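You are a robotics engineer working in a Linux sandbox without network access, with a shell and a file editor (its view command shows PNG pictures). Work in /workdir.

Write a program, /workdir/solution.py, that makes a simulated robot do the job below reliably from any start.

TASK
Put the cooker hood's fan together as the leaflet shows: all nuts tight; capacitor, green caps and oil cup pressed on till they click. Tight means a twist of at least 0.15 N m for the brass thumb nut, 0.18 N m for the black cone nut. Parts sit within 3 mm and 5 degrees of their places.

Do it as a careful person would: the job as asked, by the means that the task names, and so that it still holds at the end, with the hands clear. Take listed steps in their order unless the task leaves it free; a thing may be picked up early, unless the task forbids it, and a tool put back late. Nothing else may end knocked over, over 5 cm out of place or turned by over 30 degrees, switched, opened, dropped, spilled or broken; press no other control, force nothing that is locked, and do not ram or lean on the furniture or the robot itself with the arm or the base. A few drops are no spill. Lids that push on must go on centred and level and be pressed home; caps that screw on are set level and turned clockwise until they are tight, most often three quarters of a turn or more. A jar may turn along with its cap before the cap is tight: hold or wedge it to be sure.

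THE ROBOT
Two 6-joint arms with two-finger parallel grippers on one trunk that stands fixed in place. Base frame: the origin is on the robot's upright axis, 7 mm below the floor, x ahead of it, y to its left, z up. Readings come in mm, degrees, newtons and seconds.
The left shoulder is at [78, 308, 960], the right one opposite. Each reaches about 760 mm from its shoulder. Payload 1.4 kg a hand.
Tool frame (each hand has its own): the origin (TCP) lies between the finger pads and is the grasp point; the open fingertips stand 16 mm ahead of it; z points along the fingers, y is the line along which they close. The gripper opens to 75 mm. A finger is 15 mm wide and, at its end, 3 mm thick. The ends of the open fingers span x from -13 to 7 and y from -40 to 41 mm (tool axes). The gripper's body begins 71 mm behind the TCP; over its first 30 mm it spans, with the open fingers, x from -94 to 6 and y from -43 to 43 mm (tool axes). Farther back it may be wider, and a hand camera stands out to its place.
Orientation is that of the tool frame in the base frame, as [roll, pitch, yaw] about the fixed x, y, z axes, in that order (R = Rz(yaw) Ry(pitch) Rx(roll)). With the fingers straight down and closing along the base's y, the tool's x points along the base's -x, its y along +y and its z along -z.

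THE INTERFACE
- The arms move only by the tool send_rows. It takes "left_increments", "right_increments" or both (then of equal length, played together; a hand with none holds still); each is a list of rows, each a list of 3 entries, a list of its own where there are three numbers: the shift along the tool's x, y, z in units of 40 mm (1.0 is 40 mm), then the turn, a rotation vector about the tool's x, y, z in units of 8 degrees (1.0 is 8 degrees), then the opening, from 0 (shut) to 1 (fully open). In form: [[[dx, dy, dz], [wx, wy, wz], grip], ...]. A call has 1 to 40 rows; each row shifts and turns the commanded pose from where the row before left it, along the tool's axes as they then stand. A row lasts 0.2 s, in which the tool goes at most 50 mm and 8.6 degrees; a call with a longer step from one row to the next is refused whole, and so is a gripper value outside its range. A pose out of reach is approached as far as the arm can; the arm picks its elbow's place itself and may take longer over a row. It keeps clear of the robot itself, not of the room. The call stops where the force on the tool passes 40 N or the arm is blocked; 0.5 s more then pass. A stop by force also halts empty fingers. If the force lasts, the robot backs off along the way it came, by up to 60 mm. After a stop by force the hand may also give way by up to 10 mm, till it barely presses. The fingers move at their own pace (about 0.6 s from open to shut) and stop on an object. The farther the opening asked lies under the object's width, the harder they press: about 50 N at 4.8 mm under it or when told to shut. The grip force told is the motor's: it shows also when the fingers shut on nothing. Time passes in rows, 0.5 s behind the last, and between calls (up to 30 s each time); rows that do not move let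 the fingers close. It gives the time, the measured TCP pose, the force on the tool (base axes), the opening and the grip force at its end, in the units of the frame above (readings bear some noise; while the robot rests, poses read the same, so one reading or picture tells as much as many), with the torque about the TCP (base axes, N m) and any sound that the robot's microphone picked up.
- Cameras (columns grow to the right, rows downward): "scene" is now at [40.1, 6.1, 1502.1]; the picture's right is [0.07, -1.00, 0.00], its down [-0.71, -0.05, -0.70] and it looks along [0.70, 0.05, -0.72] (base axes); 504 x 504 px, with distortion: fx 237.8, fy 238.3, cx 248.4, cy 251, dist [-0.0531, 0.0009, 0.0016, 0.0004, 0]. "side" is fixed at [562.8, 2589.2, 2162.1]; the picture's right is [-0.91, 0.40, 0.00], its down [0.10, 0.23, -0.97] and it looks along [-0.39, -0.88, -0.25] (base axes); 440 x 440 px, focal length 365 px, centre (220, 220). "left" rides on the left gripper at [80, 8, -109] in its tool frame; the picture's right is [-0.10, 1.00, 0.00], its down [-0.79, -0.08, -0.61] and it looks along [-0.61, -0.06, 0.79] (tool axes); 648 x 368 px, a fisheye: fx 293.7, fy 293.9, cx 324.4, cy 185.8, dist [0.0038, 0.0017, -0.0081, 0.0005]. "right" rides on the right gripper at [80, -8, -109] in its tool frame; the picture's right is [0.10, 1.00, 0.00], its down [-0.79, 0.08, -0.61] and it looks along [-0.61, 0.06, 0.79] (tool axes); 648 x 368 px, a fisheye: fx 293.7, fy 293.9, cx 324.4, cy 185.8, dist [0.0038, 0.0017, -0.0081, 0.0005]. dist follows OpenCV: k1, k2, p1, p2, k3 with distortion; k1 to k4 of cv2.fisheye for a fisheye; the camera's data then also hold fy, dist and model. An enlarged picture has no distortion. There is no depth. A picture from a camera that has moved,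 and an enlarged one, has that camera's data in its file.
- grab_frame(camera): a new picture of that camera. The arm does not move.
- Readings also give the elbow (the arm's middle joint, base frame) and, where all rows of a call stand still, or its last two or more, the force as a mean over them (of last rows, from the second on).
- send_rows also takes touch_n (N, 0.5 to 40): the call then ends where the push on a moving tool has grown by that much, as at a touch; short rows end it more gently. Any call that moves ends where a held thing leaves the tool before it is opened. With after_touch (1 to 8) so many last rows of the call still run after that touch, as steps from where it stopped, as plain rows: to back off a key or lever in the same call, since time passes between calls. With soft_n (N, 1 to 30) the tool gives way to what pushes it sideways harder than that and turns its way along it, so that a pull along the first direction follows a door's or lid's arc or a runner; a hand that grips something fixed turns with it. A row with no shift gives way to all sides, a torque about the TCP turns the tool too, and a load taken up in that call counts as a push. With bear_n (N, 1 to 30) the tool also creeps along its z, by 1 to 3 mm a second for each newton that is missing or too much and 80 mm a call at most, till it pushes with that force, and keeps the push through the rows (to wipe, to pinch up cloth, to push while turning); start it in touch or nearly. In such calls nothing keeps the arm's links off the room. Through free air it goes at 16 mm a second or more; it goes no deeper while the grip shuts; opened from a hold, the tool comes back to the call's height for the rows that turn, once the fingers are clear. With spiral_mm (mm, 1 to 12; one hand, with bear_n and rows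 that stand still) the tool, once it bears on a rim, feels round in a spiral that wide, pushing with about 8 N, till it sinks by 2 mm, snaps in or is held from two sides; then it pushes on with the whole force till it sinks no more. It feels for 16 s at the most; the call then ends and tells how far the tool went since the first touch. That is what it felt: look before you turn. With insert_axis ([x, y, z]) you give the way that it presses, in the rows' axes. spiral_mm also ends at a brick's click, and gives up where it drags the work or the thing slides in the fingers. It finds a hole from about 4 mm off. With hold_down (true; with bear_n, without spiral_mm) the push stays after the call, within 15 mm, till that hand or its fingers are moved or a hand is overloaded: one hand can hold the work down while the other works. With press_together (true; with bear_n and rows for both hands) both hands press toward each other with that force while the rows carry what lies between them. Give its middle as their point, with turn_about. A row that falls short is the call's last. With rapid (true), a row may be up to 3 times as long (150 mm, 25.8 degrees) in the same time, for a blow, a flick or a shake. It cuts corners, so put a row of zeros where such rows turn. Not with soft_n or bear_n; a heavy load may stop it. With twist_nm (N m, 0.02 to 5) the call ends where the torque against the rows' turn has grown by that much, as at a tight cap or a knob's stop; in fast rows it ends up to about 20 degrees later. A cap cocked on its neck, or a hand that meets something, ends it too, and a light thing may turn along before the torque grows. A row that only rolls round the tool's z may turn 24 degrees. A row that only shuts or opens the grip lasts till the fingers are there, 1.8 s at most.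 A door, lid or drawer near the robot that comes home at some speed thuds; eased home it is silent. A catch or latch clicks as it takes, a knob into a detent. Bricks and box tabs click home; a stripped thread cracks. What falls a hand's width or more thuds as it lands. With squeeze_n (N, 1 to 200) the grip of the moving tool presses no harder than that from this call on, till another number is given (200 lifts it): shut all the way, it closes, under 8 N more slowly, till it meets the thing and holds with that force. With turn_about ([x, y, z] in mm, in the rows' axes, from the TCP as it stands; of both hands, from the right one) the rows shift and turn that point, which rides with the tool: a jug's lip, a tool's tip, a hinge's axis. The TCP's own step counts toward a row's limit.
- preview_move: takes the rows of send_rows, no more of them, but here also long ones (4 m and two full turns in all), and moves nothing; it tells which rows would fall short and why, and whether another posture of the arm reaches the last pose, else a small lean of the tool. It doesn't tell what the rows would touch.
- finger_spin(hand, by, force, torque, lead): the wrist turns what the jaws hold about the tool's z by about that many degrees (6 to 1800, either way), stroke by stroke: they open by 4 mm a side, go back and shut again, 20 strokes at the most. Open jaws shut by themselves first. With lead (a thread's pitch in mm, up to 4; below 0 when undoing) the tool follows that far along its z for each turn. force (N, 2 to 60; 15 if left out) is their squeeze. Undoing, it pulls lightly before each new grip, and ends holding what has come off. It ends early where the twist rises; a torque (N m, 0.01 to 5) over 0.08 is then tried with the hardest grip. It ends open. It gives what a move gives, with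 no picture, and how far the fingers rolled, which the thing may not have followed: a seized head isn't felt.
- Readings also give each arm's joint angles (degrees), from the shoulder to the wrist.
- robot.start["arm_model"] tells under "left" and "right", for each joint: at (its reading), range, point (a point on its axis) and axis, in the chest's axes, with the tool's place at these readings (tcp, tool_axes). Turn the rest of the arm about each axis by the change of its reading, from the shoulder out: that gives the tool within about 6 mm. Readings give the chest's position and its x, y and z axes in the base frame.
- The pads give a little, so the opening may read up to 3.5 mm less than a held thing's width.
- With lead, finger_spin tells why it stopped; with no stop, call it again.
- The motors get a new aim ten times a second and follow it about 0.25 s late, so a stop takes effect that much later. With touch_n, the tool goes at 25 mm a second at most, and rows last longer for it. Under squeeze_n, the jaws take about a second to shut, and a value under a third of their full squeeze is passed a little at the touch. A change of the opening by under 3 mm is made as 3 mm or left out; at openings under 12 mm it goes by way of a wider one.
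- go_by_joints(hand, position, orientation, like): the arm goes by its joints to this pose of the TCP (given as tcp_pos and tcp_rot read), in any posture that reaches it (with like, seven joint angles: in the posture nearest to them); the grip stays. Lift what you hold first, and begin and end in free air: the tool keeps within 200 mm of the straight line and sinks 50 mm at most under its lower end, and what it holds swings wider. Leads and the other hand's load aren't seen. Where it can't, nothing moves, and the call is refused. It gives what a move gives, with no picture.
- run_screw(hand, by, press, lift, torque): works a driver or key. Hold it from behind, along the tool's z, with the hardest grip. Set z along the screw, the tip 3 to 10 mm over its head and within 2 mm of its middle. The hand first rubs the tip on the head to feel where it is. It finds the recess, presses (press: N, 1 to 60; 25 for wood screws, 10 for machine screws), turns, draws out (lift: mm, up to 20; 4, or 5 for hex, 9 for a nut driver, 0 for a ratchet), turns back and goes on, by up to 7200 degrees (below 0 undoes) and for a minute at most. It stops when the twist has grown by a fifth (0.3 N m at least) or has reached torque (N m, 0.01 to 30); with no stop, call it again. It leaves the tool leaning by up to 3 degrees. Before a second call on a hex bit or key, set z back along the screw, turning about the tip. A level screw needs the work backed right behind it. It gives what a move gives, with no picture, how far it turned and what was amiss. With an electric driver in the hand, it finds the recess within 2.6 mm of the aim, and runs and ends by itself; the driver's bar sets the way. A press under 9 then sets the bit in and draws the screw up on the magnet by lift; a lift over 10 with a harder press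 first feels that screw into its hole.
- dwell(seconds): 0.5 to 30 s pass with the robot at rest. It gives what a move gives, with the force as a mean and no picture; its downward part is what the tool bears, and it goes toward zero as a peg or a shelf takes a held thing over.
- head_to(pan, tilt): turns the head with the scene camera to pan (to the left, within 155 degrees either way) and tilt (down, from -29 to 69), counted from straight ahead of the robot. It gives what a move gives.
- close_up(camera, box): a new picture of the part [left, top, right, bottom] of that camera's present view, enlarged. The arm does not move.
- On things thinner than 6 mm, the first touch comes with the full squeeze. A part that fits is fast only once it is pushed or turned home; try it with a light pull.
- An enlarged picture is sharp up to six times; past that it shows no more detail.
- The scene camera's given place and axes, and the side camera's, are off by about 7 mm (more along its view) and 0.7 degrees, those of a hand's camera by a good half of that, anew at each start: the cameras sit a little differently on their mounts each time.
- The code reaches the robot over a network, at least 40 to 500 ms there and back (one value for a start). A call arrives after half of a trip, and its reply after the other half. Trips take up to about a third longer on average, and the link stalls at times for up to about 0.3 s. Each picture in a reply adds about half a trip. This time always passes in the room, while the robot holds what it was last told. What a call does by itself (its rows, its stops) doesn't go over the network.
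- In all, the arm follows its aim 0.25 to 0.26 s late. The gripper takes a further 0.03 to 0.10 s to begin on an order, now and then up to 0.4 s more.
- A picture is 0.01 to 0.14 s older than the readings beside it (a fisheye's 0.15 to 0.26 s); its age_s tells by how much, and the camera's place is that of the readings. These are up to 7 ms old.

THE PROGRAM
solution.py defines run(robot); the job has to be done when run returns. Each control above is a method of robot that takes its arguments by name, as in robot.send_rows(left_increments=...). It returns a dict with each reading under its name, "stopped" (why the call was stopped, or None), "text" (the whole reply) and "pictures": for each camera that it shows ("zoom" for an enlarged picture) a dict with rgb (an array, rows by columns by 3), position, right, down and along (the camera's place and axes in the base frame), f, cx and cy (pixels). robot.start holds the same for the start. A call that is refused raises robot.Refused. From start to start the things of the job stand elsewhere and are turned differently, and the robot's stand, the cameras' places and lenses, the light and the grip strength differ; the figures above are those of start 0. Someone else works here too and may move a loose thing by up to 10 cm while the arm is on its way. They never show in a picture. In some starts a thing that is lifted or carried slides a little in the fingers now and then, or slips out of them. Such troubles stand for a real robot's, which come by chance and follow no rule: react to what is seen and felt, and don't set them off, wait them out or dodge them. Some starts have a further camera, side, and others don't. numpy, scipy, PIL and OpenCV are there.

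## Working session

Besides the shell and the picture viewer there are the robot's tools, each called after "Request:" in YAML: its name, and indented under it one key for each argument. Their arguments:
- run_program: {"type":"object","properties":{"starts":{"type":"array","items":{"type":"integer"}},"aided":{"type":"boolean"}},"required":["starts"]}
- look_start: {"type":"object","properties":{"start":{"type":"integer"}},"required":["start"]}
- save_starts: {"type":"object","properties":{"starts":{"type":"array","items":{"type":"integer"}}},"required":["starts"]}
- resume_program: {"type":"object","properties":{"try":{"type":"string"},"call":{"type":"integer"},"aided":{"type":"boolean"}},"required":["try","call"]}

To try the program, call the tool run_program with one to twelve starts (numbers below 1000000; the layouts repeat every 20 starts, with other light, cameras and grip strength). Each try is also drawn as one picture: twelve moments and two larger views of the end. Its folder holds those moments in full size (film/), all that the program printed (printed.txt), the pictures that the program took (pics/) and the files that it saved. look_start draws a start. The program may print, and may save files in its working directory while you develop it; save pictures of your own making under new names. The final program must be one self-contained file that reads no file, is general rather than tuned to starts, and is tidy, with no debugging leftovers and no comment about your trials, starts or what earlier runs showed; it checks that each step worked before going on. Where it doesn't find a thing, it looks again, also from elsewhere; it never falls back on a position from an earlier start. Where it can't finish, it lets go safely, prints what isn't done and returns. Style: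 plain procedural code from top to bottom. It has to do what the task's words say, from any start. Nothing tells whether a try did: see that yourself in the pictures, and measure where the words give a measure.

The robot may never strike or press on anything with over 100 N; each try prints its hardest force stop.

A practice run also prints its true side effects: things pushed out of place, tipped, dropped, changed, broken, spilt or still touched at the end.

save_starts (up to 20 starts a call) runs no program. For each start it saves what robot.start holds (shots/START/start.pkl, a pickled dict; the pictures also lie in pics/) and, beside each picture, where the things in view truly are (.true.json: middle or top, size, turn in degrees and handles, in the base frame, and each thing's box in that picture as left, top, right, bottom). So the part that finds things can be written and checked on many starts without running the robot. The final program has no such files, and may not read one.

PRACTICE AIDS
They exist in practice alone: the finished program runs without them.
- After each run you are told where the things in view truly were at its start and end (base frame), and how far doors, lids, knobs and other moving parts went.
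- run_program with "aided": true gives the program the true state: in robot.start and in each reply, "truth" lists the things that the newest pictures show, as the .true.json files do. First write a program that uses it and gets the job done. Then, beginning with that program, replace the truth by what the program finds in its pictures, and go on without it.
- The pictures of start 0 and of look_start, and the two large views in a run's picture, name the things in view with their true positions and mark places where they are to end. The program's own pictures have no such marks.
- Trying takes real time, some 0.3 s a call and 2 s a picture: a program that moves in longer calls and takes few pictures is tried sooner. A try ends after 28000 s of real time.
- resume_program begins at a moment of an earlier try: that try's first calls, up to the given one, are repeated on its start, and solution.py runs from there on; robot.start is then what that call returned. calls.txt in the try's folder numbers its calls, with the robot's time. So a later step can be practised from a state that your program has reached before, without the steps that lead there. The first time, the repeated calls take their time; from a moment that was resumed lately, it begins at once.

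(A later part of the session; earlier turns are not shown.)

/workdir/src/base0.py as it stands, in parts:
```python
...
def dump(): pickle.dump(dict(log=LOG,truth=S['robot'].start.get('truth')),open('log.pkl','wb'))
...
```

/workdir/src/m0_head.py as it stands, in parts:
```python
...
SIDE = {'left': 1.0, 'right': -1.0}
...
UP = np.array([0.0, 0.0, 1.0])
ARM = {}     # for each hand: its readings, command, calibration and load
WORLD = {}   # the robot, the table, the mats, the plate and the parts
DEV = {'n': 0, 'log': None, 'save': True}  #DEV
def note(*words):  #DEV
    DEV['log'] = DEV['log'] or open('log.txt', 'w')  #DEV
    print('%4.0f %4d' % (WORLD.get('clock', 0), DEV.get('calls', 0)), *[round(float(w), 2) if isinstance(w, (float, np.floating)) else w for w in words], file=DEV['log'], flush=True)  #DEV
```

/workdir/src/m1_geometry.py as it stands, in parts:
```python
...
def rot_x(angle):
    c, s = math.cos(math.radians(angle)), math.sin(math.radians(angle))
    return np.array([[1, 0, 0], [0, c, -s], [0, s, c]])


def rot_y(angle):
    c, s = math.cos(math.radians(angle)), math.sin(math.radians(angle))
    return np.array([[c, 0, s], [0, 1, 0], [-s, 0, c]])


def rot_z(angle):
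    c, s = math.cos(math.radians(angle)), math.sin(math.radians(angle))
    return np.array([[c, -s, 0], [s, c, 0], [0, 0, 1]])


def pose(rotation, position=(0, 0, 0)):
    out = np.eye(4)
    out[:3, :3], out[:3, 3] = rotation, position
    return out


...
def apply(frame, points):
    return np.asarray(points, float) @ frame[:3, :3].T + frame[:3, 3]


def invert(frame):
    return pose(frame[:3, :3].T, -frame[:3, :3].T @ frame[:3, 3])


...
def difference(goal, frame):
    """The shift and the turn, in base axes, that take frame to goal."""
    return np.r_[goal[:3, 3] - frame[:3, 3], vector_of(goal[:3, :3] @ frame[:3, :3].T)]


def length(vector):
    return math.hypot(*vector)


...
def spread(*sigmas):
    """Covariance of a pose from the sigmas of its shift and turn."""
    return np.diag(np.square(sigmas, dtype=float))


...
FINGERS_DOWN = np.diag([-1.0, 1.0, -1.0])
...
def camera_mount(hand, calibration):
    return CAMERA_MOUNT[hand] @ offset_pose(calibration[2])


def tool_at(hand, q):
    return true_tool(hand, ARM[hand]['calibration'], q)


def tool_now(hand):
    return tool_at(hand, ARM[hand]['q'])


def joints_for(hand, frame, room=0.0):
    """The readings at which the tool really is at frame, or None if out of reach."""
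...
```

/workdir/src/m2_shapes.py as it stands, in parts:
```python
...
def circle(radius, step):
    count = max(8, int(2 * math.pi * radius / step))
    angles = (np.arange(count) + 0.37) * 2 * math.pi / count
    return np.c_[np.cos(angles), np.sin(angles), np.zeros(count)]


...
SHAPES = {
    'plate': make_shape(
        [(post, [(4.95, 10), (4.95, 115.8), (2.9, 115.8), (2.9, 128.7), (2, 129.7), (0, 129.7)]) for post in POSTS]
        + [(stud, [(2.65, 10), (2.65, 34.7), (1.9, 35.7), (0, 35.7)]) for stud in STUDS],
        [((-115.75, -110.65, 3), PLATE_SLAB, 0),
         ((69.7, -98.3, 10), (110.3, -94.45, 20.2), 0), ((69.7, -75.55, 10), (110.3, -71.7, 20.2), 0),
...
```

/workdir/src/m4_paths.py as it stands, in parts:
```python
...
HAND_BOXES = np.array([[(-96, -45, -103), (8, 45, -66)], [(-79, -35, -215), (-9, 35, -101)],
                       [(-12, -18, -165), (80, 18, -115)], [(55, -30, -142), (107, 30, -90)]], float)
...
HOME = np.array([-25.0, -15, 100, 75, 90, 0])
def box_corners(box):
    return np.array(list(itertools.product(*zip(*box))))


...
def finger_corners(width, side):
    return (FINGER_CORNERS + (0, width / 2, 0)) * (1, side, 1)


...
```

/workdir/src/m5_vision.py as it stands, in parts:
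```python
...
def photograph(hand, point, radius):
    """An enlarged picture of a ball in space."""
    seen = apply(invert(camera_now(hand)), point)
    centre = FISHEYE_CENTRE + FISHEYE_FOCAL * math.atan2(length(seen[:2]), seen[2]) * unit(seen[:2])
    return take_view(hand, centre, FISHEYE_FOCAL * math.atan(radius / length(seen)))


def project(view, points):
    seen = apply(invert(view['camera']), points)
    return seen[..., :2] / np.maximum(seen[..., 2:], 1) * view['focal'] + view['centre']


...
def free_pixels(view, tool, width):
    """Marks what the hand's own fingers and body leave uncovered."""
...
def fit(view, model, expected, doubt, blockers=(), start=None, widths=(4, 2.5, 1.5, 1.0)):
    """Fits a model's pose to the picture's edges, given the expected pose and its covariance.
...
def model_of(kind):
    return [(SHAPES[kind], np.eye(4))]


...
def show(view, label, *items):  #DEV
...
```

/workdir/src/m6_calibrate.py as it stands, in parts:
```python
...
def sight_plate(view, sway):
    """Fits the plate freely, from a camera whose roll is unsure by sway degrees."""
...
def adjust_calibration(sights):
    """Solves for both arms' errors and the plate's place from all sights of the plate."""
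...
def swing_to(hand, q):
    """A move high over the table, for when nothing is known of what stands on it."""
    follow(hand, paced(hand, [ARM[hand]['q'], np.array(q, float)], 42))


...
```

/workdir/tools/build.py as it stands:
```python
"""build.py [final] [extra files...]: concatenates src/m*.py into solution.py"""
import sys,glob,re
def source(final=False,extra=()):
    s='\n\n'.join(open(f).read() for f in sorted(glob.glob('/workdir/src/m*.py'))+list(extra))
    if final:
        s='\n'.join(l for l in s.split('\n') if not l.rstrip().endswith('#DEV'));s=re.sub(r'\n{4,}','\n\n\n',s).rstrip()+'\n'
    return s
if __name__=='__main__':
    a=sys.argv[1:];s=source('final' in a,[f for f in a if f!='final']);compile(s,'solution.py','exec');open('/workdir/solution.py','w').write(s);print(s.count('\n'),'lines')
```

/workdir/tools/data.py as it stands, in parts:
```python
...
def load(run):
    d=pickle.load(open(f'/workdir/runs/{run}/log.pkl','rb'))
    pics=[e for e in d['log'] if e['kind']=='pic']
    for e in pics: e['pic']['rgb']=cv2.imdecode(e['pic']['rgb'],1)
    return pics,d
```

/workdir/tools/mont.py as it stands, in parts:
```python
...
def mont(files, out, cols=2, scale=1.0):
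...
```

```bash
cd /workdir && cut -c1-230 runs/020_start0/log.txt | head -70; ls runs/020_start0 | head -20; cat tools/mont.py; cat tools/t3.py
```

```text
  16    9 spot plate left 1 0.65
  21   12 sight left 2 0.7 [ 15.7  -25.17 127.68  51.45  86.44   0.35] [-0.26 -5.68  1.64 -1.52  0.92 -0.49]
  25   14 sight left 3 0.77 [ 32.57  56.78  27.07  79.76 102.83 -56.52] [-3.96  1.68  5.25 -0.16  2.11 -0.32]
  30   16 sight left 4 0.78 [ 59.79  20.43  84.29  60.71 123.31  56.22] [-13.57 -17.93 -14.64  -1.3    1.91   0.17]
  35   18 sight left 5 0.74 [-15.89   4.59 105.57  31.66  51.28 -88.05] [10.22 -7.36  6.41 -1.95  1.87 -0.28]
  40   20 sight left 6 0.76 [ 40.79  -3.14 147.93 -24.05 100.83  74.79] [-5.55  1.59  2.79  0.17  1.01  0.07]
  44   22 sight left 7 0.75 [17.89 38.35 55.25 62.84 64.94 64.87] [ 1.11 -3.12 -3.88 -0.6   0.09 -0.16]
  50   24 sight left 8 0.68 [ 21.64  18.45  88.1   59.27  88.77 -91.09] [-1.29  0.03 -1.44  0.25  0.42 -0.06]
  57   26 sight left 9 0.78 [ 31.77  -1.43 111.7   54.43  95.08 100.59] [-0.32  0.41 -1.04  0.05  0.22  0.08]
  62   28 sight left 10 0.78 [  1.7   11.69  92.25  73.06  41.38 -11.78] [-1.03 -1.14  0.11 -0.18  0.29 -0.04]
  66   30 sight left 11 0.72 [ 36.92   6.97  80.27  77.56  81.09 -12.38] [-1.2  -0.22 -0.68  0.17  0.2  -0.15]
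  74   33 sight right 12 0.78 [35.07  3.17 89.79 57.3  91.54 -0.01] [  1.66 -20.57  -2.25  -4.08  -1.23   0.18]
  78   35 sight right 13 0.77 [ 13.17  42.58  56.74  67.73  56.59 -59.71] [-5.36 -1.26 -7.21 -0.47  0.22  0.3 ]
  82   37 sight right 14 0.78 [ 67.14   8.92  92.12  69.62 143.51  27.52] [ 1.66  3.01  0.89  0.23 -0.09  0.2 ]
  87   39 sight right 15 0.61 [  5.14  -9.7  125.62  19.23  58.91 -84.18] [ 2.2   0.51  2.14  2.78 -0.4  -0.59]
  93   41 sight right 16 0.74 [28.71 58.72 28.18 77.75 82.21 48.85] [-3.74 -9.27  2.23 -0.13 -2.11 -0.4 ]
  99   43 sight right 17 0.76 [ 39.4   44.41  43.21  53.97 113.89 -63.34] [ 2.94 -4.61  1.4  -0.68  0.07 -0.64]
 105   45 sight right 18 0.78 [ 49.33   2.45 129.57  -2.71 102.33  78.29] [-1.51 -4.22 -0.25  0.05 -0.02 -0.03]
 110   47 sight right 19 0.78 [ 53.     9.   114.01   7.36 137.59 -27.33] [-0.27  0.47  0.38 -0.02  0.09 -0.2 ]
 116   49 sight right 20 0.79 [41.   12.13 78.9  79.92 85.65 82.17] [-1.03 -0.32 -1.9   0.03  0.24  0.1 ]
 122   51 sight right 21 0.78 [ 28.56  19.86  98.61   8.73  92.22 -73.2 ] [-0.46 -0.37 -0.9  -0.1   0.08 -0.13]
 128   53 sight right 22 0.78 [  7.54  -5.5  119.67  35.03  55.41  28.56] [-0.61 -0.48 -0.39 -0.24 -0.04 -0.06]
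 128   53 calibrated [29.93 18.18 20.44  1.52  3.67  1.01  1.55  1.63  0.81  1.29  3.1   2.06  2.52  5.57 35.13 20.26  5.24  1.53  1.16  2.66  1.89  1.98] [0.67 0.52 0.59 0.71 0.48 0.62] 
 [ 0.15 -0.09  0.35 -3.9   0.85  1.58  0.    0.38  0.48  0.67 -0.42  0.   -0.67  3.38  1.02  0.17 -0.02 -0.02 -2.52  3.3   2.67  0.04 -0.82 -0.07] 
 [-0.82 -0.24  0.77 -2.57 -4.96  1.8   0.    0.64  0.04  0.3  -0.34  0.   -2.17 -1.34 -1.41 -0.2  -0.27 -0.12  2.52 -3.3  -2.67 -0.78 -1.58 -0.37] [553.9   75.93 747.77]
 128   53 cpu 9.03
 134   56 survey 23
 137   58 survey 24
 139   60 survey 25
 142   62 survey 26
 145   64 survey 27
 148   66 survey 28
 150   68 survey 29
 153   70 survey 30
 156   72 survey 31
 159   74 survey 32
 161   76 survey 33
 168   79 survey 34
 170   81 survey 35
 173   83 survey 36
 176   85 survey 37
 179   87 survey 38
 182   89 survey 39
 184   91 survey 40
 187   93 survey 41
 190   95 survey 42
 193   97 survey 43
 196   99 survey 44
calls.txt
film
film.png
log.txt
pics
printed.txt
solution.py
state_cal.pkl
state_survey.pkl
v001.jpg
v002.jpg
v003.jpg
v004.jpg
v005.jpg
v006.jpg
v007.jpg
v008.jpg
v009.jpg
v010.jpg
v011.jpg
import sys, cv2, numpy as np
def mont(files, out, cols=2, scale=1.0):
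    ims=[cv2.imread(f) if isinstance(f,str) else f for f in files]
    h=max(i.shape[0] for i in ims); w=max(i.shape[1] for i in ims)
    rows=(len(ims)+cols-1)//cols
    M=np.zeros((rows*h,cols*w,3),np.uint8)
    for k,i in enumerate(ims):
        M[(k//cols)*h:(k//cols)*h+i.shape[0],(k%cols)*w:(k%cols)*w+i.shape[1]]=i
    if scale!=1: M=cv2.resize(M,None,fx=scale,fy=scale,interpolation=cv2.INTER_CUBIC if scale>1 else cv2.INTER_AREA)
    cv2.imwrite(out,M)
if __name__=='__main__':
    mont(sys.argv[4:],sys.argv[1],int(sys.argv[2]),float(sys.argv[3]))
from bundle import *
from scipy.optimize import least_squares
p,F=pickle.load(open('/workdir/tmp/platefit2.pkl','rb'))
def se3(x):return pose(Rot.from_rotvec(np.radians(x[3:])).as_matrix(),x[:3])
def log(T):return np.r_[T[:3,3],Rot.from_matrix(T[:3,:3]).as_rotvec(degrees=True)]
def grav(q):
    s=lambda a:np.sin(np.radians(a));th=q[1]+q[2]+q[3]-180
    t4=-s(th)*np.cos(np.radians(q[4]-90));t3=s(q[1]+q[2]-13.76);t2=s(q[1]);t5=s(q[4]-90)*np.cos(np.radians(th))
    return np.array([0,t2+.6*t3+.15*t4,t3+.25*t4,t4,t5,0])
for run in('004_start0','004_start3','004_start5','004_start11'):
    P,d=load(run);t=d['truth'][0];W=pose(rz(t['yaw']),[*t['centre'][:2],t['foot_top_z'][0]])
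    for h in SIDE:
        D=[]
        for i,e in enumerate(P):
            if e['hand']!=h:continue
            pc=e['pic'];T=pose(Rot.from_matrix(np.array([pc['right'],pc['down'],pc['along']]).T).as_matrix(),pc['position']);qm=ik_any(h,T@inv(CAM[h]));D.append((qm,ik_any(h,e['cmd'])-qm,F[run,i]))
        for name,pr in(('off+cam',[2]*6+[3]*3+[.4]*3+[1e-3]*6+[1e-3]*6+[.3,.3,.3,1e-3,1e-3,.3]),('+sag',[2]*6+[3]*3+[.4]*3+[1e-3]*6+[1]*6+[.3,.3,.3,1e-3,1e-3,.3]),('+lash',[2]*6+[3]*3+[.4]*3+[.5]*6+[1]*6+[.3,.3,.3,1e-3,1e-3,.3]),('+base',[2]*6+[3]*3+[.4]*3+[.5]*6+[1]*6+[5,5,5,1,1,.3])):
            def res(x):
                return np.array([log(inv(W@se3(x[24:]))@fk(h,q+x[:6]+x[12:18]*np.tanh(dq*[8,3,3,3,3,3])+x[18:24]*grav(q))@CAM[h]@se3(x[6:12])@M) for q,dq,M in D])
            r=least_squares(lambda x:np.r_[(res(x)/[.5,.5,.5,.15,.15,.15]).ravel(),x/pr],np.zeros(30),loss='soft_l1',f_scale=2,x_scale=pr)
            print(run[4:],h[0],name,np.median(np.abs(res(r.x)),0)*1.48,round(r.cost,1))
            if name in('+lash',):print('     off',r.x[:6],'cam',r.x[6:12],'\n     lash',r.x[12:18],'sag',r.x[19:23])
            if name=='+base':print('     base',r.x[24:])
```

```bash
cd /workdir && cat > tools/dev.py <<'EOF'
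"""from dev import *  -> all of the program's modules + helpers to load runs"""
import sys,os,glob,pickle,json
sys.path.insert(0,'/workdir/tools')
from build import source
from mont import mont
open('/workdir/tmp/sol_dev.py','w').write(source())
exec(compile(source(),'/workdir/tmp/sol_dev.py','exec'),globals())
DEV['save']=False; DEV['log']=sys.stdout
def load_view(run,n):
    v=pickle.load(open('/workdir/runs/%s/view%03d.pkl'%(run,n),'rb'))
    v['rgb']=cv2.imdecode(v['rgb'],1); v['free']=free_pixels(v,v['tool'],v['width']); return v
def load_state(run,name):
    a,w,c=pickle.load(open('/workdir/runs/%s/state_%s.pkl'%(run,name),'rb'))
    ARM.clear();ARM.update(a);WORLD.clear();WORLD.update(w);DEV['calls']=c
def recalibrated(v):
    v['tool']=tool_at(v['hand'],v['q']);v['camera']=v['tool']@camera_mount(v['hand'],ARM[v['hand']]['calibration']);v['free']=free_pixels(v,v['tool'],v['width']);return v
EOF
cat > tools/u1.py <<'EOF'
from dev import *
run='020_start0';load_state(run,'cal')
ims=[];sights=[]
for n in range(1,23):
    v=recalibrated(load_view(run,n));f=sight_plate(v,3)
    print(n,v['hand'],round(f['score'],2),v['q'],difference(f['pose'],WORLD['plate']['pose']),np.sqrt(f['doubt'].diagonal()),round(v['focal']))
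    sights.append((v['hand'],v['q'],invert(v['camera'])@f['pose']))
    if n in(1,2,3,15,16,4):ims.append(show(v,'',(model_of('plate'),f['pose'])))
mont(ims,'/workdir/tmp/a.png',3,0.7)
adjust_calibration(sights);print(DEV['cal'],WORLD['plate']['pose'][:3,3])
for h in SIDE:print(ARM[h]['calibration'])
print(pickle.load(open('/workdir/tmp/cal.pkl','rb')))
EOF
cd tools && python3 u1.py
```

```text
1 left 0.65 [ 29.64 -15.1   99.88  68.52  88.85  -0.49] [ 3.59  0.64  2.65  0.43 -2.52  0.27] [0.79 0.36 1.02 0.27 0.31 0.19] 373
2 left 0.75 [ 16.05 -25.17 127.51  51.89  86.77   0.76] [-0.38  0.18 -1.42 -0.2   0.05 -0.06] [0.51 0.27 0.47 0.14 0.14 0.14] 682
3 left 0.77 [ 32.33  56.71  26.52  79.39 102.41 -56.29] [-4.85 -2.67  5.14  0.11 -0.36 -0.35] [0.12 0.1  0.29 0.09 0.1  0.06] 445
4 left 0.78 [ 59.63  20.48  84.48  60.78 123.04  55.74] [ 0.32  0.31 -0.11 -0.04 -0.01  0.06] [0.36 0.15 0.32 0.08 0.12 0.08] 698
5 left 0.77 [-15.96   4.71 105.21  32.54  51.69 -88.  ] [ 0.55  0.76 -0.02 -0.06  0.13  0.15] [0.15 0.42 0.37 0.11 0.1  0.1 ] 725
6 left 0.76 [ 40.42  -3.3  147.93 -23.45 100.43  74.46] [-0.3   0.04 -0.19  0.04  0.01  0.05] [0.36 0.13 0.33 0.1  0.17 0.11] 568
7 left 0.74 [17.98 38.11 55.26 62.26 65.64 65.03] [ 0.57 -0.06 -0.22  0.02  0.01 -0.  ] [0.14 0.16 0.49 0.13 0.13 0.07] 461
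8 left 0.68 [ 21.48  18.48  87.92  59.53  88.49 -90.88] [-0.04 -0.22  0.19  0.02  0.02 -0.12] [0.15 0.16 0.34 0.11 0.1  0.09] 553
9 left 0.78 [ 31.52  -1.42 111.53  54.67  94.9  100.3 ] [ 0.02 -0.13 -0.09 -0.01  0.03  0.05] [0.32 0.12 0.46 0.11 0.14 0.08] 550
10 left 0.78 [  2.1   11.5   92.34  72.63  41.95 -11.08] [-0.25 -0.14  0.13 -0.05  0.1   0.02] [0.24 0.17 0.42 0.14 0.17 0.08] 654
11 left 0.72 [ 36.89   7.11  79.49  77.92  80.57 -12.92] [-0.76 -0.06 -0.34  0.13  0.12 -0.14] [0.31 0.12 0.47 0.12 0.16 0.08] 567
12 right 0.78 [34.92  2.96 90.35 57.03 91.29 -1.04] [-0.46  0.33  0.44 -0.04 -0.01  0.07] [0.35 0.3  0.54 0.14 0.16 0.09] 639
13 right 0.77 [ 13.37  42.67  57.05  67.34  57.   -58.93] [ 0.09  0.16  0.    0.04  0.19 -0.06] [0.15 0.39 0.35 0.15 0.12 0.11] 506
14 right 0.77 [ 67.34   9.56  91.5   70.24 143.17  27.76] [ 0.59  1.66 -0.87  0.15 -0.11  0.24] [0.41 0.19 0.38 0.09 0.13 0.08] 792
15 right 0.61 [  5.55  -9.81 125.63  19.46  59.67 -83.21] [ 0.62  2.41  3.59  3.01 -0.32 -0.09] [0.18 0.49 0.41 0.15 0.12 0.1 ] 817
16 right 0.75 [28.81 58.66 26.7  78.01 82.27 48.59] [-3.9  -4.04  4.24 -0.48 -0.66  0.21] [0.11 0.12 0.29 0.09 0.09 0.07] 494
17 right 0.76 [ 39.3   44.29  43.53  54.48 113.71 -62.55] [ 1.34 -1.37  0.73 -0.07 -0.13 -0.13] [0.13 0.19 0.52 0.19 0.14 0.08] 482
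18 right 0.78 [ 49.42   2.53 129.32  -1.96 102.57  77.8 ] [ 0.3  -0.25  0.14  0.01 -0.11  0.04] [0.34 0.13 0.29 0.08 0.12 0.08] 667
19 right 0.78 [ 53.     8.99 113.58   7.84 137.34 -26.64] [-0.05  0.3   0.36 -0.    0.02 -0.01] [0.27 0.23 0.41 0.13 0.15 0.09] 456
20 right 0.78 [41.19 12.2  78.68 79.98 85.81 81.88] [-0.15 -0.02 -0.92  0.06  0.09  0.04] [0.32 0.15 0.47 0.1  0.14 0.07] 782
21 right 0.78 [ 28.77  19.94  98.26   9.31  92.21 -72.52] [-0.13 -0.11 -0.51 -0.03  0.06 -0.11] [0.13 0.24 0.43 0.24 0.12 0.09] 521
22 right 0.78 [  7.8   -5.54 119.56  34.89  55.65  28.33] [-0.53 -0.29  0.03 -0.12 -0.   -0.05] [0.32 0.31 0.38 0.1  0.11 0.08] 824
(array([30.86,  2.9 , 19.97,  1.6 ,  2.51,  1.22,  1.89,  1.93,  1.06,  1.17,  2.79,  2.08,  2.49,  5.59, 34.83, 20.22,  5.23,  1.55,  1.19,  2.61,  1.91,  1.97]), array([0.67, 0.49, 0.54, 0.71, 0.48, 0.62])) [553.56  76.24 748.21]
[[ 0.14 -0.41  0.57 -3.82  0.83  1.6 ]
 [ 0.    0.51  0.29  0.61 -0.35  0.  ]
 [-0.8   3.64  0.54  0.14 -0.   -0.01]
 [-2.4   3.18  2.3   0.13 -0.73 -0.06]]
[[-0.81 -0.26  0.78 -2.56 -4.96  1.81]
 [ 0.    0.65  0.04  0.3  -0.34  0.  ]
 [-2.17 -1.31 -1.45 -0.2  -0.27 -0.12]
 [ 2.4  -3.18 -2.3  -0.79 -1.58 -0.36]]
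{('004_start0', 'left'): array([ 0.1 ,  0.89,  0.36, -3.93,  0.72,  1.41, -0.29,  1.99,  3.13,  0.12, -0.02, -0.07, -0.18, -0.08, -0.07, -0.09, -0.17, -0.11, -0.  ,  0.02, -0.11,  0.64, -0.42,  0.  , -1.12,  1.77,  3.04,  0.06, -0.9 , -0.01]), ('004_start0', 'right'): array([ -1.19,   0.2 ,   0.44,  -2.3 ,  -4.99,   1.65,  -2.15,  -1.75,  -0.82,  -0.24,  -0.32,  -0.06,  -0.15,  -0.02,  -0.  ,  -0.05,  -0.06,  -0.05,   0.  ,   0.47,  -0.22,   0.1 ,  -0.35,   0.  ,  14.93, -21.17,
        -8.79,  -0.83,  -1.46,  -0.16]), ('004_start3', 'left'): array([ -0.23,   0.53,   0.75,  -0.41,   1.93,  -4.07,  -2.3 ,   1.11,  21.4 ,  -0.15,  -0.2 ,   0.16,  -0.19,  -0.05,   0.07,   0.02,  -0.1 ,  -0.13,   0.  ,   0.33,   0.15,   0.2 ,  -0.55,  -0.  ,  21.38, -10.1 ,
        -0.54,  -0.12,  -1.41,  -0.25]), ('004_start3', 'right'): array([ 0.26, -0.24, -0.75,  1.21,  0.33, -0.31, -4.51, -0.92, -5.08, -0.26,  0.31,  0.45, -0.15, -0.08, -0.02, -0.08, -0.11, -0.1 ,  0.  ,  0.4 ,  0.66,  0.1 , -0.33, -0.  , 13.28, -5.54, -5.55, -0.2 , -0.5 ,  0.22]), ('004_start5', 'left'): array([-0.11,  0.04,  0.6 , -1.97, -0.02,  2.89,  2.13, -3.86,  3.23,  0.31,  0.25, -0.06, -0.11, -0.03, -0.01, -0.07, -0.08, -0.05,  0.  ,  0.33, -0.15,  0.32, -0.17, -0.  ,  2.59, -1.11,  0.24, -0.13, -0.64, -0.01]), ('004_start5', 'right'): array([ 0.38,  0.39,  0.13, -1.48,  0.53,  0.85, -0.61,  0.7 ,  0.68, -0.09, -0.19, -0.07, -0.2 , -0.05,  0.03,  0.03, -0.15, -0.14, -0.  ,  0.1 ,  0.2 ,  0.23, -0.54,  0.  , 11.2 , -8.53, -1.6 , -0.33, -0.91,  0.22]), ('004_start11', 'left'): array([-0.87,  0.75,  0.72,  0.91, -1.82, -1.34, -0.74,  0.07,  7.87, -0.01, -0.15, -0.01, -0.17, -0.08,  0.04,  0.03, -0.13, -0.08,  0.  ,  0.24, -0.33,  0.62, -0.71,  0.  , 22.3 , -0.58, -1.88, -0.03, -1.29, -0.08]), ('004_start11', 'right'):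 array([ 0.81,  0.63,  0.19, -3.19,  1.97,  1.31, -1.44, -3.69,  9.16, -0.07,  0.23,  0.31, -0.17, -0.03, -0.02, -0.05, -0.11, -0.14,  0.  ,  0.18, -0.04,  0.28, -0.36, -0.  ,  3.8 , -1.82,  0.51,  0.12, -1.03,  0.25])}
```

```bash
cd /workdir && cat > tools/u2.py <<'EOF'
from dev import *
run='020_start0';load_state(run,'cal')
sights=[]
for n in range(1,23):
    v=recalibrated(load_view(run,n));f=sight_plate(v,3)
    mid=pose(np.eye(3),SHAPES['plate']['centre'])
    d=difference(f['pose']@mid,WORLD['plate']['pose']@mid);R=v['camera'][:3,:3]
    g=fit(v,model_of('plate'),WORLD['plate']['pose'],spread(20,20,20,5,5,5),start=WORLD['plate']['pose'],widths=(3,2,1.5,1))
    print(n,v['hand'][0],round(f['score'],2),round(g['score'],2),'dist',round(length((invert(v['camera'])@f['pose'])[:3,3])),R[:,2],'in cam',d[:3]@R,d[3:]@R,difference(g['pose'],f['pose']))
EOF
cd tools && python3 u2.py; head -30 ../runs/020_start0/calls.txt | cut -c1-150
```

```text
1 l 0.65 0.69 dist 551 [ 0.78 -0.5  -0.38] in cam [ 0.64  2.56 -0.49] [-1.84  1.    1.5 ] [-3.51 -0.39 -2.88  0.13  3.43 -0.33]
2 l 0.75 0.75 dist 520 [ 0.86 -0.32 -0.39] in cam [ 0.28 -1.48  0.15] [-0.02 -0.13 -0.17] [-0.01 -0.01  0.01 -0.01  0.   -0.01]
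3 l 0.77 0.48 dist 336 [ 0.32 -0.6  -0.73] in cam [-2.63  6.36 -3.8 ] [-0.04  0.07  0.5 ] [ 2.47  0.39 -2.02 -0.12  1.37  0.31]
4 l 0.78 0.78 dist 464 [ 0.97  0.01 -0.25] in cam [ 0.34 -0.06  0.34] [-0.    0.05 -0.05] [-0. -0. -0. -0.  0. -0.]
5 l 0.77 0.78 dist 516 [ 0.41 -0.89 -0.21] in cam [ 0.63 -0.76 -0.44] [ 0.08  0.09 -0.17] [-0. -0. -0. -0.  0. -0.]
6 l 0.76 0.76 dist 394 [ 0.99  0.1  -0.13] in cam [ 0.2  -0.11 -0.27] [-0.04  0.03  0.03] [ 0. -0. -0. -0.  0. -0.]
7 l 0.74 0.75 dist 395 [ 0.72 -0.05 -0.7 ] in cam [-0.22  0.11  0.57] [-0.    0.01  0.01] [-0.    0.    0.02  0.   -0.    0.  ]
8 l 0.68 0.67 dist 392 [-0.05 -0.64 -0.77] in cam [0.15 0.27 0.01] [-0.03 -0.09  0.08] [ 0.04 -0.27 -0.14 -0.07 -0.01 -0.08]
9 l 0.78 0.78 dist 429 [ 0.51  0.5  -0.71] in cam [-0.06 -0.14  0.03] [ 0.    0.06 -0.03] [ 0.   -0.   -0.01  0.   -0.    0.  ]
10 l 0.78 0.78 dist 472 [ 0.61 -0.71 -0.35] in cam [-0.2  -0.04 -0.07] [ 0.03  0.01 -0.1 ] [ 0.  0.  0.  0. -0.  0.]
11 l 0.72 0.72 dist 505 [ 0.46 -0.71 -0.53] in cam [-0.61 -0.41  0.04] [ 0.18 -0.13  0.04] [-0. -0. -0. -0.  0. -0.]
12 r 0.78 0.78 dist 511 [ 0.73  0.59 -0.34] in cam [ 0.58  0.38 -0.27] [ 0.02  0.05 -0.06] [ 0.01  0.02 -0.02  0.01 -0.    0.  ]
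13 r 0.77 0.77 dist 412 [ 0.15  0.96 -0.22] in cam [-0.29  0.05  0.16] [-0.01 -0.02  0.21] [-0.   -0.01  0.01  0.    0.    0.  ]
14 r 0.77 0.77 dist 530 [ 0.94  0.25 -0.21] in cam [1.45 0.32 1.  ] [-0.27  0.11  0.06] [-0.01 -0.    0.01 -0.    0.   -0.  ]
15 r 0.61 0.72 dist 526 [ 0.17  0.97 -0.18] in cam [-2.68  1.92 -1.56] [-2.01 -2.26  0.21] [-0.17 -2.43 -3.79 -2.95  0.21 -0.05]
16 r 0.75 0.59 dist 335 [ 0.73  0.08 -0.67] in cam [-2.74  1.21 -6.54] [-0.63  0.09 -0.54] [ 0.7   0.07  1.35 -0.82  0.16  0.09]
17 r 0.76 0.75 dist 414 [ 0.45  0.69 -0.56] in cam [-1.23 -1.24 -0.76] [ 0.16 -0.11 -0.05] [ 0.   -0.01  0.01 -0.01  0.   -0.  ]
18 r 0.78 0.78 dist 420 [ 0.96  0.02 -0.28] in cam [-0.03  0.32  0.12] [-0.05  0.11 -0.01] [ 0.  0. -0.  0.  0.  0.]
19 r 0.78 0.78 dist 412 [ 0.83  0.56 -0.07] in cam [-0.12  0.44  0.12] [0.02 0.01 0.01] [ 0.01  0.01 -0.01  0.   -0.    0.  ]
20 r 0.78 0.78 dist 532 [ 0.54 -0.19 -0.82] in cam [-0.29 -0.46  0.74] [ 0.11  0.   -0.01] [ 0.  0. -0.  0.  0.  0.]
21 r 0.78 0.78 dist 407 [ 0.34  0.88 -0.33] in cam [ 0.44 -0.25  0.08] [ 0.1  -0.    0.08] [ 0. -0.  0. -0. -0.  0.]
22 r 0.78 0.78 dist 512 [ 0.86  0.39 -0.33] in cam [-0.06 -0.17 -0.53] [-0.03 -0.09 -0.09] [-0.01 -0.    0.01 -0.    0.    0.  ]
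1 0.9 s go_by_joints
2 3.3 s send_rows
3 5.1 s send_rows
4 6.0 s go_by_joints
5 8.2 s send_rows
6 10.8 s send_rows
7 12.6 s send_rows
8 15.8 s send_rows
9 16.1 s close_up
10 18.8 s send_rows
11 21.1 s send_rows
12 21.3 s close_up
13 25.3 s send_rows
14 25.6 s close_up
15 30.0 s send_rows
16 30.3 s close_up
17 35.0 s send_rows
18 35.2 s close_up
19 40.4 s send_rows
20 40.7 s close_up
21 43.8 s send_rows
22 44.1 s close_up
23 50.3 s send_rows
24 50.6 s close_up
25 57.4 s send_rows
26 57.7 s close_up
27 62.4 s send_rows
28 62.6 s close_up
29 66.0 s send_rows
30 66.4 s close_up
```

View /workdir/tmp/a.png

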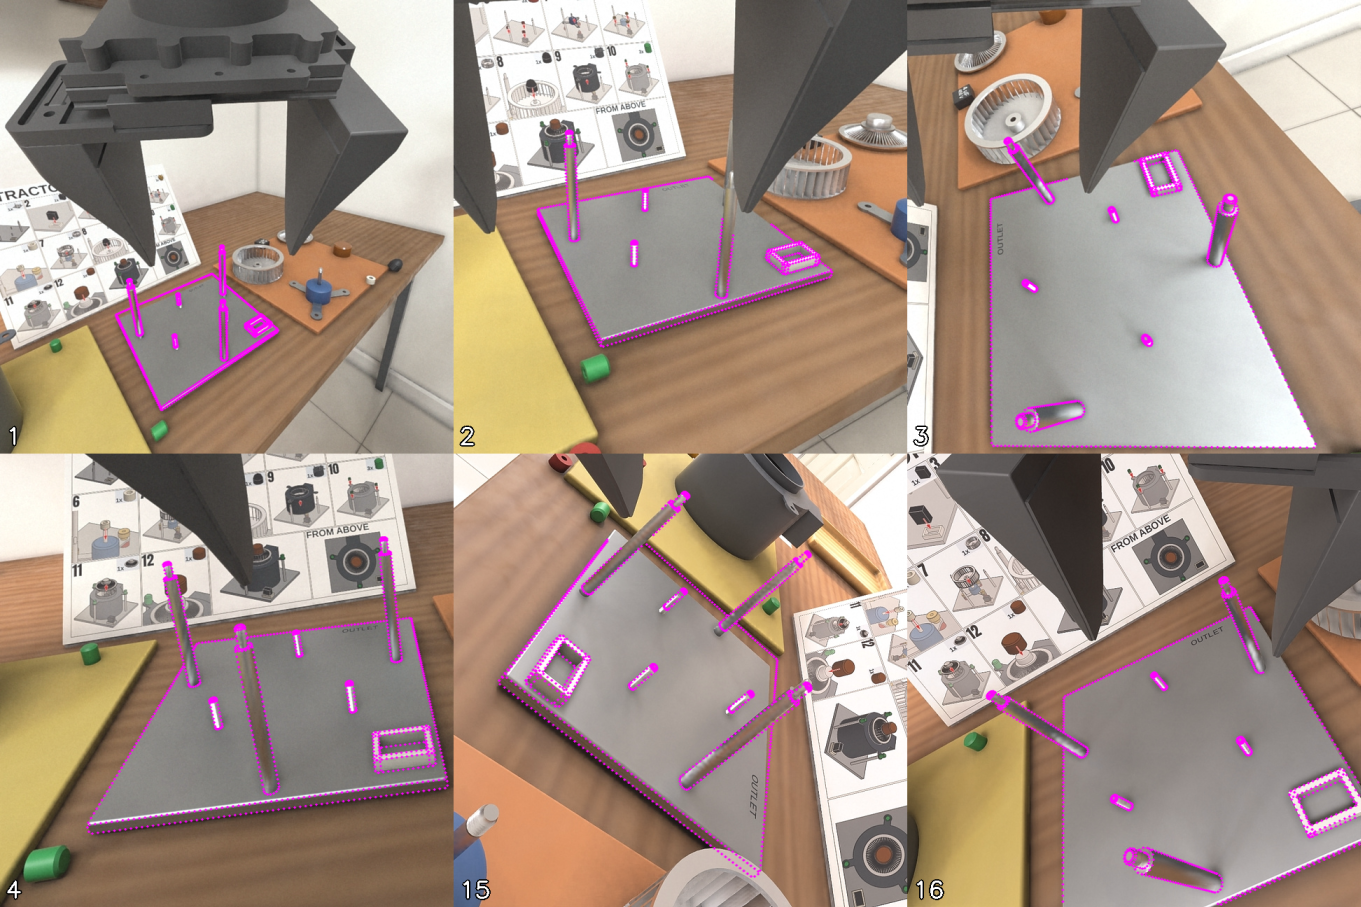

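```bash
cd /workdir && cat > tools/u2.py <<'EOF'
from dev import *
run='020_start0';load_state(run,'cal')
for n in range(1,23):
    v=recalibrated(load_view(run,n));f=sight_plate(v,3)
    mid=pose(np.eye(3),SHAPES['plate']['centre'])
    d=difference(f['pose']@mid,WORLD['plate']['pose']@mid);R=v['camera'][:3,:3]
    s=(invert(v['camera'])@f['pose']@mid)[:3,3]
    cam=WORLD['plate']['pose']@invert(f['pose'])@v['camera'];h=v['hand']
    q=joints_for(h,cam@invert(camera_mount(h,ARM[h]['calibration'])),-30)
    print(n,h[0],np.degrees(np.arctan(s[:2]/s[2])).round(),v['centre'].round(),round(v['focal']),round(length(d[:3]),1),v['q'].round(),None if q is None else q-v['q'])
EOF
cd tools && python3 u2.py; ls ../runs/020_start0/pics | head -5; cat ../runs/020_start0/pics/$(ls ../runs/020_start0/pics | grep json | sed -n 7p)
```

```text
1 l [  7. -16.] [324. 328.] 373 2.7 [ 30. -15. 100.  69.  89.  -0.] [-3.11  4.17 -5.67  3.61 -3.01 -2.23]
2 l [-5. -4.] [402. 427.] 682 1.5 [ 16. -25. 128.  52.  87.   1.] [ 0.54  0.11 -0.46  0.36  0.47  0.42]
3 l [-13. -19.] [502. 426.] 445 7.9 [ 32.  57.  27.  79. 102. -56.] [-0.72  3.41 -5.55  2.34 -0.39 -0.27]
4 l [ 12. -15.] [ 97. 574.] 698 0.5 [ 60.  20.  84.  61. 123.  56.] [ 0.07  0.02 -0.04  0.08  0.02  0.01]
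5 l [-18.  -8.] [673. 499.] 725 1.1 [-16.   5. 105.  33.  52. -88.] [ 0.09 -0.18  0.22 -0.12 -0.03 -0.08]
6 l [15. -7.] [ 77. 471.] 568 0.4 [ 40.  -3. 148. -23. 100.  74.] [-0.11 -0.02  0.   -0.01 -0.15 -0.06]
7 l [ 21. -10.] [ 31. 472.] 461 0.6 [18. 38. 55. 62. 66. 65.] [ 0.   -0.2   0.3  -0.1  -0.01  0.01]
8 l [ 13. -12.] [154. 488.] 553 0.3 [ 21.  18.  88.  60.  88. -91.] [ 0.01 -0.06  0.15 -0.1   0.03  0.13]
9 l [-22. -16.] [616. 533.] 550 0.2 [ 32.  -1. 112.  55.  95. 100.] [-0.03 -0.07  0.09 -0.03 -0.   -0.09]
10 l [21. -5.] [-20. 430.] 654 0.2 [  2.  12.  92.  73.  42. -11.] [ 0.02 -0.1   0.17 -0.16  0.05 -0.01]
11 l [ 27. -18.] [-68. 594.] 567 0.7 [ 37.   7.  79.  78.  81. -13.] [-0.03 -0.21  0.32 -0.29  0.01  0.11]
12 r [  1. -16.] [276. 518.] 639 0.7 [35.  3. 90. 57. 91. -1.] [-0.09 -0.02  0.14 -0.14 -0.04  0.01]
13 r [  0. -13.] [333. 425.] 506 0.3 [ 13.  43.  57.  67.  57. -59.] [ 0.03 -0.36  0.59 -0.38  0.07 -0.06]
14 r [17. -9.] [  4. 528.] 792 1.8 [ 67.  10.  91.  70. 143.  28.] [ 0.07  0.32 -0.81  1.02  0.01  0.46]
15 r [  7. -16.] [168. 635.] 817 3.6 [  6. -10. 126.  19.  60. -83.] [ 3.39  0.34 -4.15  4.37  4.37  0.13]
16 r [  6. -18.] [242. 428.] 494 7.2 [29. 59. 27. 78. 82. 49.] None
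17 r [25. -5.] [-25. 407.] 482 1.9 [ 39.  44.  44.  54. 114. -63.] [ 0.08  0.02  0.07 -0.03 -0.14  0.04]
18 r [ -4. -10.] [408. 518.] 667 0.3 [ 49.   3. 129.  -2. 103.  78.] [ 0.03  0.05 -0.19  0.23  0.    0.1 ]
19 r [ 24. -14.] [-22. 515.] 456 0.5 [ 53.   9. 114.   8. 137. -27.] [-0.03 -0.04  0.17 -0.18 -0.02 -0.05]
20 r [22. -3.] [-34. 406.] 782 0.9 [41. 12. 79. 80. 86. 82.] [ 0.15 -0.   -0.18  0.12  0.14  0.17]
21 r [22. -3.] [  0. 394.] 521 0.5 [ 29.  20.  98.   9.  92. -73.] [-0.05 -0.04  0.   -0.03 -0.12 -0.09]
22 r [  3. -18.] [305. 632.] 824 0.6 [  8.  -6. 120.  35.  56.  28.] [-0.15  0.21 -0.03 -0.11 -0.2  -0.12]
000_left.json
000_left.png
000_right.json
000_right.png
000_scene.json
{"position": [500.8, 158.9, 1073.5], "right": [0.9317, -0.0465, 0.3602], "down": [-0.2482, -0.8058, 0.5377], "along": [0.2652, -0.5905, -0.7623], "f": 445.2, "cx": 502.4, "cy": 426.1, "age_s": 0.232}
```

```bash
cd /workdir && cat > tools/u3.py <<'EOF'
from dev import *
run='020_start0';load_state(run,'cal')
ims=[]
for l in open('/workdir/runs/%s/log.txt'%run):
    w=l.split(None,4)
    if len(w)>2 and w[2]=='hand':
        v=load_view(run,int(w[3]));T=np.array(eval(w[4]));im=v['rgb'][...,::-1].copy()
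        for b in HAND_BOXES:
            c=box_corners(b);p=project(v,apply(T,c)).astype(int)
            for i,j in itertools.combinations(range(8),2):
                if np.count_nonzero(c[i]-c[j])==1:cv2.line(im,tuple(p[i]),tuple(p[j]),(255,0,255),1,cv2.LINE_AA)
        for s in(1,-1):
            for p in project(v,apply(T,finger_corners(30,s))).astype(int):cv2.circle(im,tuple(p),1,(0,255,0),-1)
        ims.append(im[::-1,::-1].copy())
mont(ims,'/workdir/tmp/a.png',2,1)
EOF
cd tools && python3 u3.py; cd ..; cat > tmp/dv.py <<'EOF'
def save_state(name):
    pickle.dump((ARM,{k:v for k,v in WORLD.items() if k!='robot'},DEV['calls']),open('state_%s.pkl'%name,'wb'))
def resume(robot,run,name):
    import base64,zlib
    DEV['resume']=True
    a,w,c=pickle.loads(zlib.decompress(base64.b64decode(STATE)))
    ARM.update(a);WORLD.update(w);WORLD['robot']=robot;DEV['calls']=c
EOF
cat > tmp/x.py <<'EOF'
def run(robot):
    a,w,c=pickle.load(open('/workdir/runs/020_start0/state_cal.pkl','rb'));ARM.update(a);WORLD.update(w);WORLD['robot']=robot;DEV['calls']=c
    swing_to('right',HOME)
    mid=pose(np.eye(3),SHAPES['plate']['centre'])
    for q in ([32.57,56.78,27.07,79.76,102.83,-56.52],[32.57,54,32,78,102.83,-56.52],[32.57,50,38,76,102.83,-56.52],[32.57,62,32,66,102.83,-56.52]):
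        swing_to('left',[15.7,-25.17,127.68,51.45,86.44,0.35])
        swing_to('left',q);note('at',ARM['left']['q'])
        for k in range(3):
            v=photograph('left',apply(WORLD['plate']['pose'],45*UP),165);f=sight_plate(v,3)
            note(v['q'],f['score'],difference(f['pose']@mid,WORLD['plate']['pose']@mid))
EOF
python3 tools/build.py tmp/x.py
```

```text
1073 linesTraceback (most recent call last):
  File "/workdir/tools/u3.py", line 15, in <module>
    mont(ims,'/workdir/tmp/a.png',2,1)
    ~~~~^^^^^^^^^^^^^^^^^^^^^^^^^^^^^^
  File "/workdir/tools/mont.py", line 4, in mont
    h=max(i.shape[0] for i in ims); w=max(i.shape[1] for i in ims)
ValueError: max() iterable argument is empty
```

Request:
resume_program:
  try: "020_start0"
  call: 53

```text
start 0: the program ran to its end; ended at 167 s after 21 calls; force stops 0; side effects: none; picture: runs/021_start0/film.png
truly, at the start (base frame, mm): fan back plate middle [544.0, 72.0, 812.0], turned -88.0 degrees; fan motor middle [473.0, -179.0, 794.0], turned -84.0 degrees; rubber mount middle [342.0, 222.0, 753.0], turned -1.0 degrees; rubber mount middle [308.0, 516.0, 753.0], turned 102.0 degrees; rubber mount middle [396.0, 344.0, 763.0], turned 98.0 degrees; white shaft spacer middle [420.0, -320.0, 763.0], turned -28.0 degrees; fan impeller middle [618.0, -148.0, 778.0], turned 107.0 degrees; fan housing middle [526.0, 424.0, 818.0], turned -84.0 degrees; grease guard middle [686.0, -360.0, 778.0], turned -135.0 degrees; brass thumb nut middle [357.0, 481.0, 766.0], turned -172.0 degrees; brass thumb nut middle [444.0, 562.0, 756.0], turned -107.0 degrees; brass thumb nut middle [380.0, 442.0, 766.0], turned 92.0 degrees; black cone nut middle [416.0, -430.0, 767.0], turned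 -109.0 degrees; green push cap middle [408.0, 195.0, 755.0], turned 5.0 degrees; green push cap middle [638.0, 298.0, 766.0], turned -145.0 degrees; green push cap middle [320.0, 377.0, 756.0], turned 121.0 degrees
truly, at the end (base frame, mm): fan back plate middle [544.0, 72.0, 812.0], turned -88.0 degrees; fan motor middle [473.0, -179.0, 794.0], turned -84.0 degrees; rubber mount middle [342.0, 222.0, 753.0], turned -1.0 degrees; rubber mount middle [308.0, 516.0, 753.0], turned 102.0 degrees; rubber mount middle [396.0, 344.0, 763.0], turned 98.0 degrees; white shaft spacer middle [420.0, -320.0, 763.0], turned -28.0 degrees; fan impeller middle [618.0, -148.0, 778.0], turned 107.0 degrees; fan housing middle [526.0, 424.0, 818.0], turned -84.0 degrees; grease guard middle [686.0, -360.0, 778.0], turned -135.0 degrees; brass thumb nut middle [357.0, 481.0, 766.0], turned -172.0 degrees; brass thumb nut middle [444.0, 562.0, 756.0], turned -107.0 degrees; brass thumb nut middle [380.0, 442.0, 766.0], turned 92.0 degrees; black cone nut middle [416.0, -430.0, 767.0], turned -109.0 degrees; green push cap middle [408.0, 195.0, 755.0], turned 5.0 degrees; green push cap middle [638.0, 298.0, 766.0], turned -145.0 degrees; green push cap middle [320.0, 377.0, 756.0], turned 121.0 degrees
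```

View /workdir/tmp/a.png

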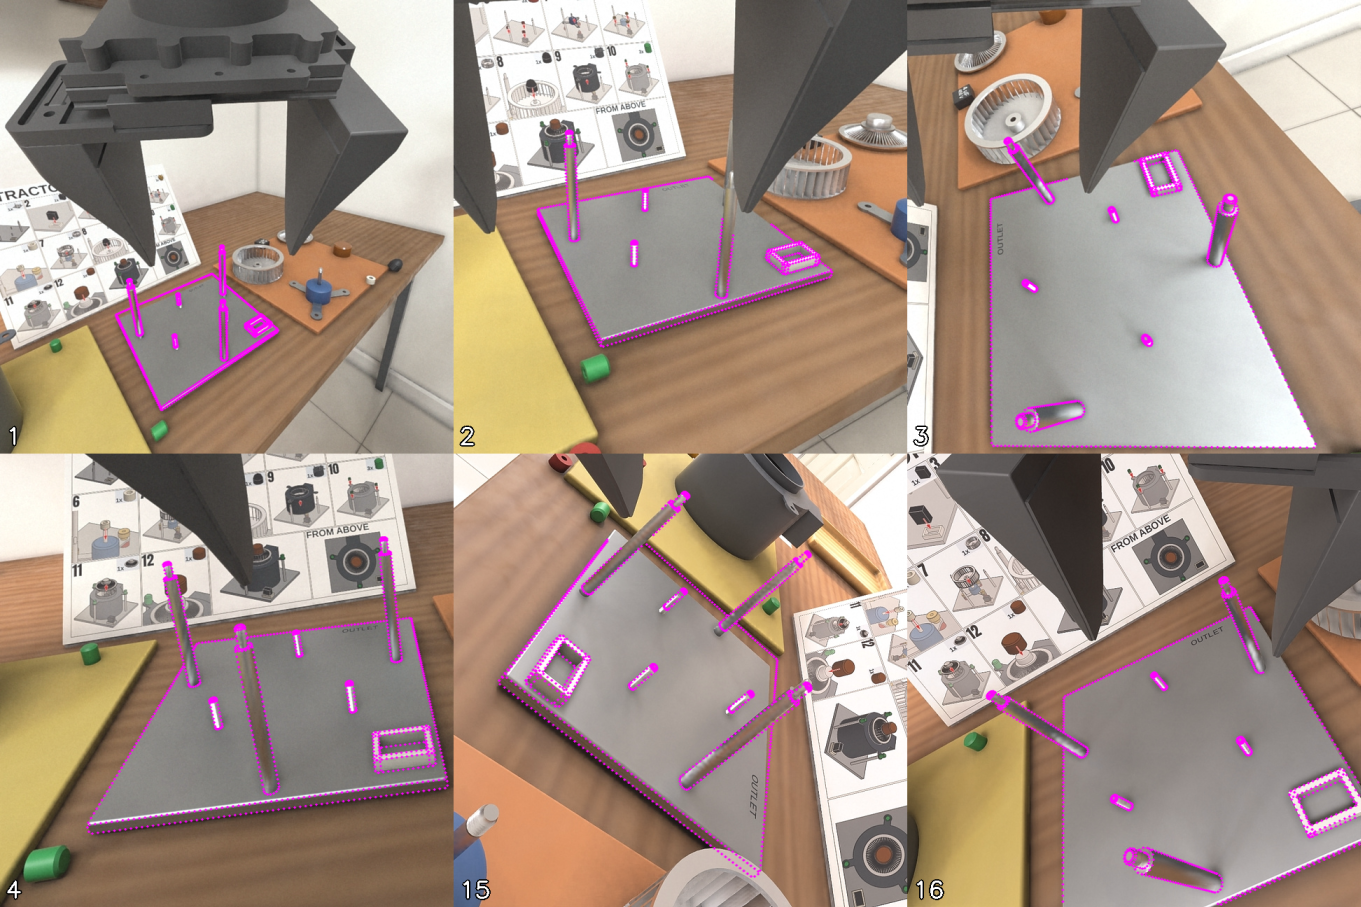

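```bash
cd /workdir && cat runs/021_start0/log.txt; cat runs/021_start0/calls.txt | head -12
```

```text
 138   56 at [ 32.32  57.91  25.37  80.26 102.46 -56.17]
 138   57 [ 32.34  58.07  24.99  80.6  102.34 -56.12] 0.77 [-6.15 -3.84  5.54  0.09 -0.36 -0.43]
 138   58 [ 32.34  58.07  24.99  80.6  102.35 -56.12] 0.77 [-6.08 -3.89  5.6   0.07 -0.38 -0.41]
 138   59 [ 32.34  58.07  24.99  80.6  102.35 -56.12] 0.77 [-6.09 -3.9   5.6   0.08 -0.38 -0.41]
 147   61 at [ 32.38  54.9   30.27  78.48 102.56 -56.28]
 147   62 [ 32.39  54.99  30.06  78.7  102.46 -56.23] 0.78 [-3.23 -2.23  3.15  0.12 -0.2  -0.3 ]
 147   63 [ 32.39  54.99  30.06  78.7  102.46 -56.23] 0.77 [-3.18 -2.21  3.19  0.12 -0.19 -0.29]
 147   64 [ 32.39  54.99  30.06  78.7  102.46 -56.23] 0.77 [-3.18 -2.22  3.16  0.13 -0.2  -0.29]
 156   66 at [ 32.47  49.48  39.21  75.   102.57 -56.16]
 156   67 [ 32.47  49.56  39.05  75.16 102.55 -56.09] 0.77 [ 0.75 -0.91  0.76  0.14  0.01 -0.05]
 156   68 [ 32.47  49.56  39.05  75.16 102.55 -56.09] 0.77 [ 0.76 -0.9   0.77  0.13  0.01 -0.05]
 156   69 [ 32.47  49.56  39.05  75.16 102.55 -56.09] 0.77 [ 0.75 -0.91  0.77  0.14  0.01 -0.04]
 165   71 at [ 32.47  62.11  32.4   65.99 102.45 -56.27]
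 165   72 [ 32.45  62.11  32.36  66.14 102.38 -56.2 ] 0.73 [-3.71 -3.63  4.12  0.14 -0.26 -0.38]
 165   73 [ 32.45  62.11  32.36  66.14 102.38 -56.2 ] 0.73 [-3.68 -3.64  4.12  0.14 -0.24 -0.37]
 165   74 [ 32.45  62.11  32.36  66.14 102.38 -56.2 ] 0.73 [-3.66 -3.62  4.14  0.14 -0.26 -0.37]
1 0.9 s go_by_joints
2 3.3 s send_rows
3 5.1 s send_rows
4 6.0 s go_by_joints
5 8.2 s send_rows
6 10.8 s send_rows
7 12.6 s send_rows
8 15.8 s send_rows
9 16.1 s close_up
10 18.8 s send_rows
11 21.1 s send_rows
12 21.3 s close_up
```

```bash
cd /workdir && cat > tmp/x.py <<'EOF'
def run(robot):
    a,w,c=pickle.load(open('/workdir/runs/020_start0/state_cal.pkl','rb'));ARM.update(a);WORLD.update(w);WORLD['robot']=robot;DEV['calls']=c
    swing_to('right',HOME)
    mid=pose(np.eye(3),SHAPES['plate']['centre'])
    for q in ([32.57,45,45,76,102.83,-56.52],[32.57,56.78,27.07,79.76,102.83,-56.52],[32.57,45,45,76,102.83,-56.52],[32.57,45,27,82,90,0],[32.57,62,45,40,90,0]):
        swing_to('left',q);note('at',ARM['left']['q'])
        r=robot.dwell(seconds=0.5);note(r['text'][:900] if q[2]==27.07 else (r['left_joint angles'],r['chest position'],r['chest axes']))
        v=photograph('left',apply(WORLD['plate']['pose'],45*UP),165);f=sight_plate(v,3)
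        note(v['q'],f['score'],difference(f['pose']@mid,WORLD['plate']['pose']@mid))
    swing_to('left',HOME);swing_to('right',HOME);ARM['left']['opening']=30
    swing_to('right',joints_for('right',pose(rot_z(50)@rot_y(-55)@FINGERS_DOWN,[270,-90,1060])))
    for yaw,p in ((-30,0),(60,0),(-120,0),(-30,40)):
        swing_to('left',joints_for('left',pose(rot_z(yaw)@rot_x(-p)@FINGERS_DOWN,[370,130,930]),-4));v=photograph('right',apply(tool_now('left'),(0,0,-90)),150);note('hand',v['n'],tool_now('left').tolist())
EOF
python3 tools/build.py tmp/x.py
```

```text
1076 lines
```

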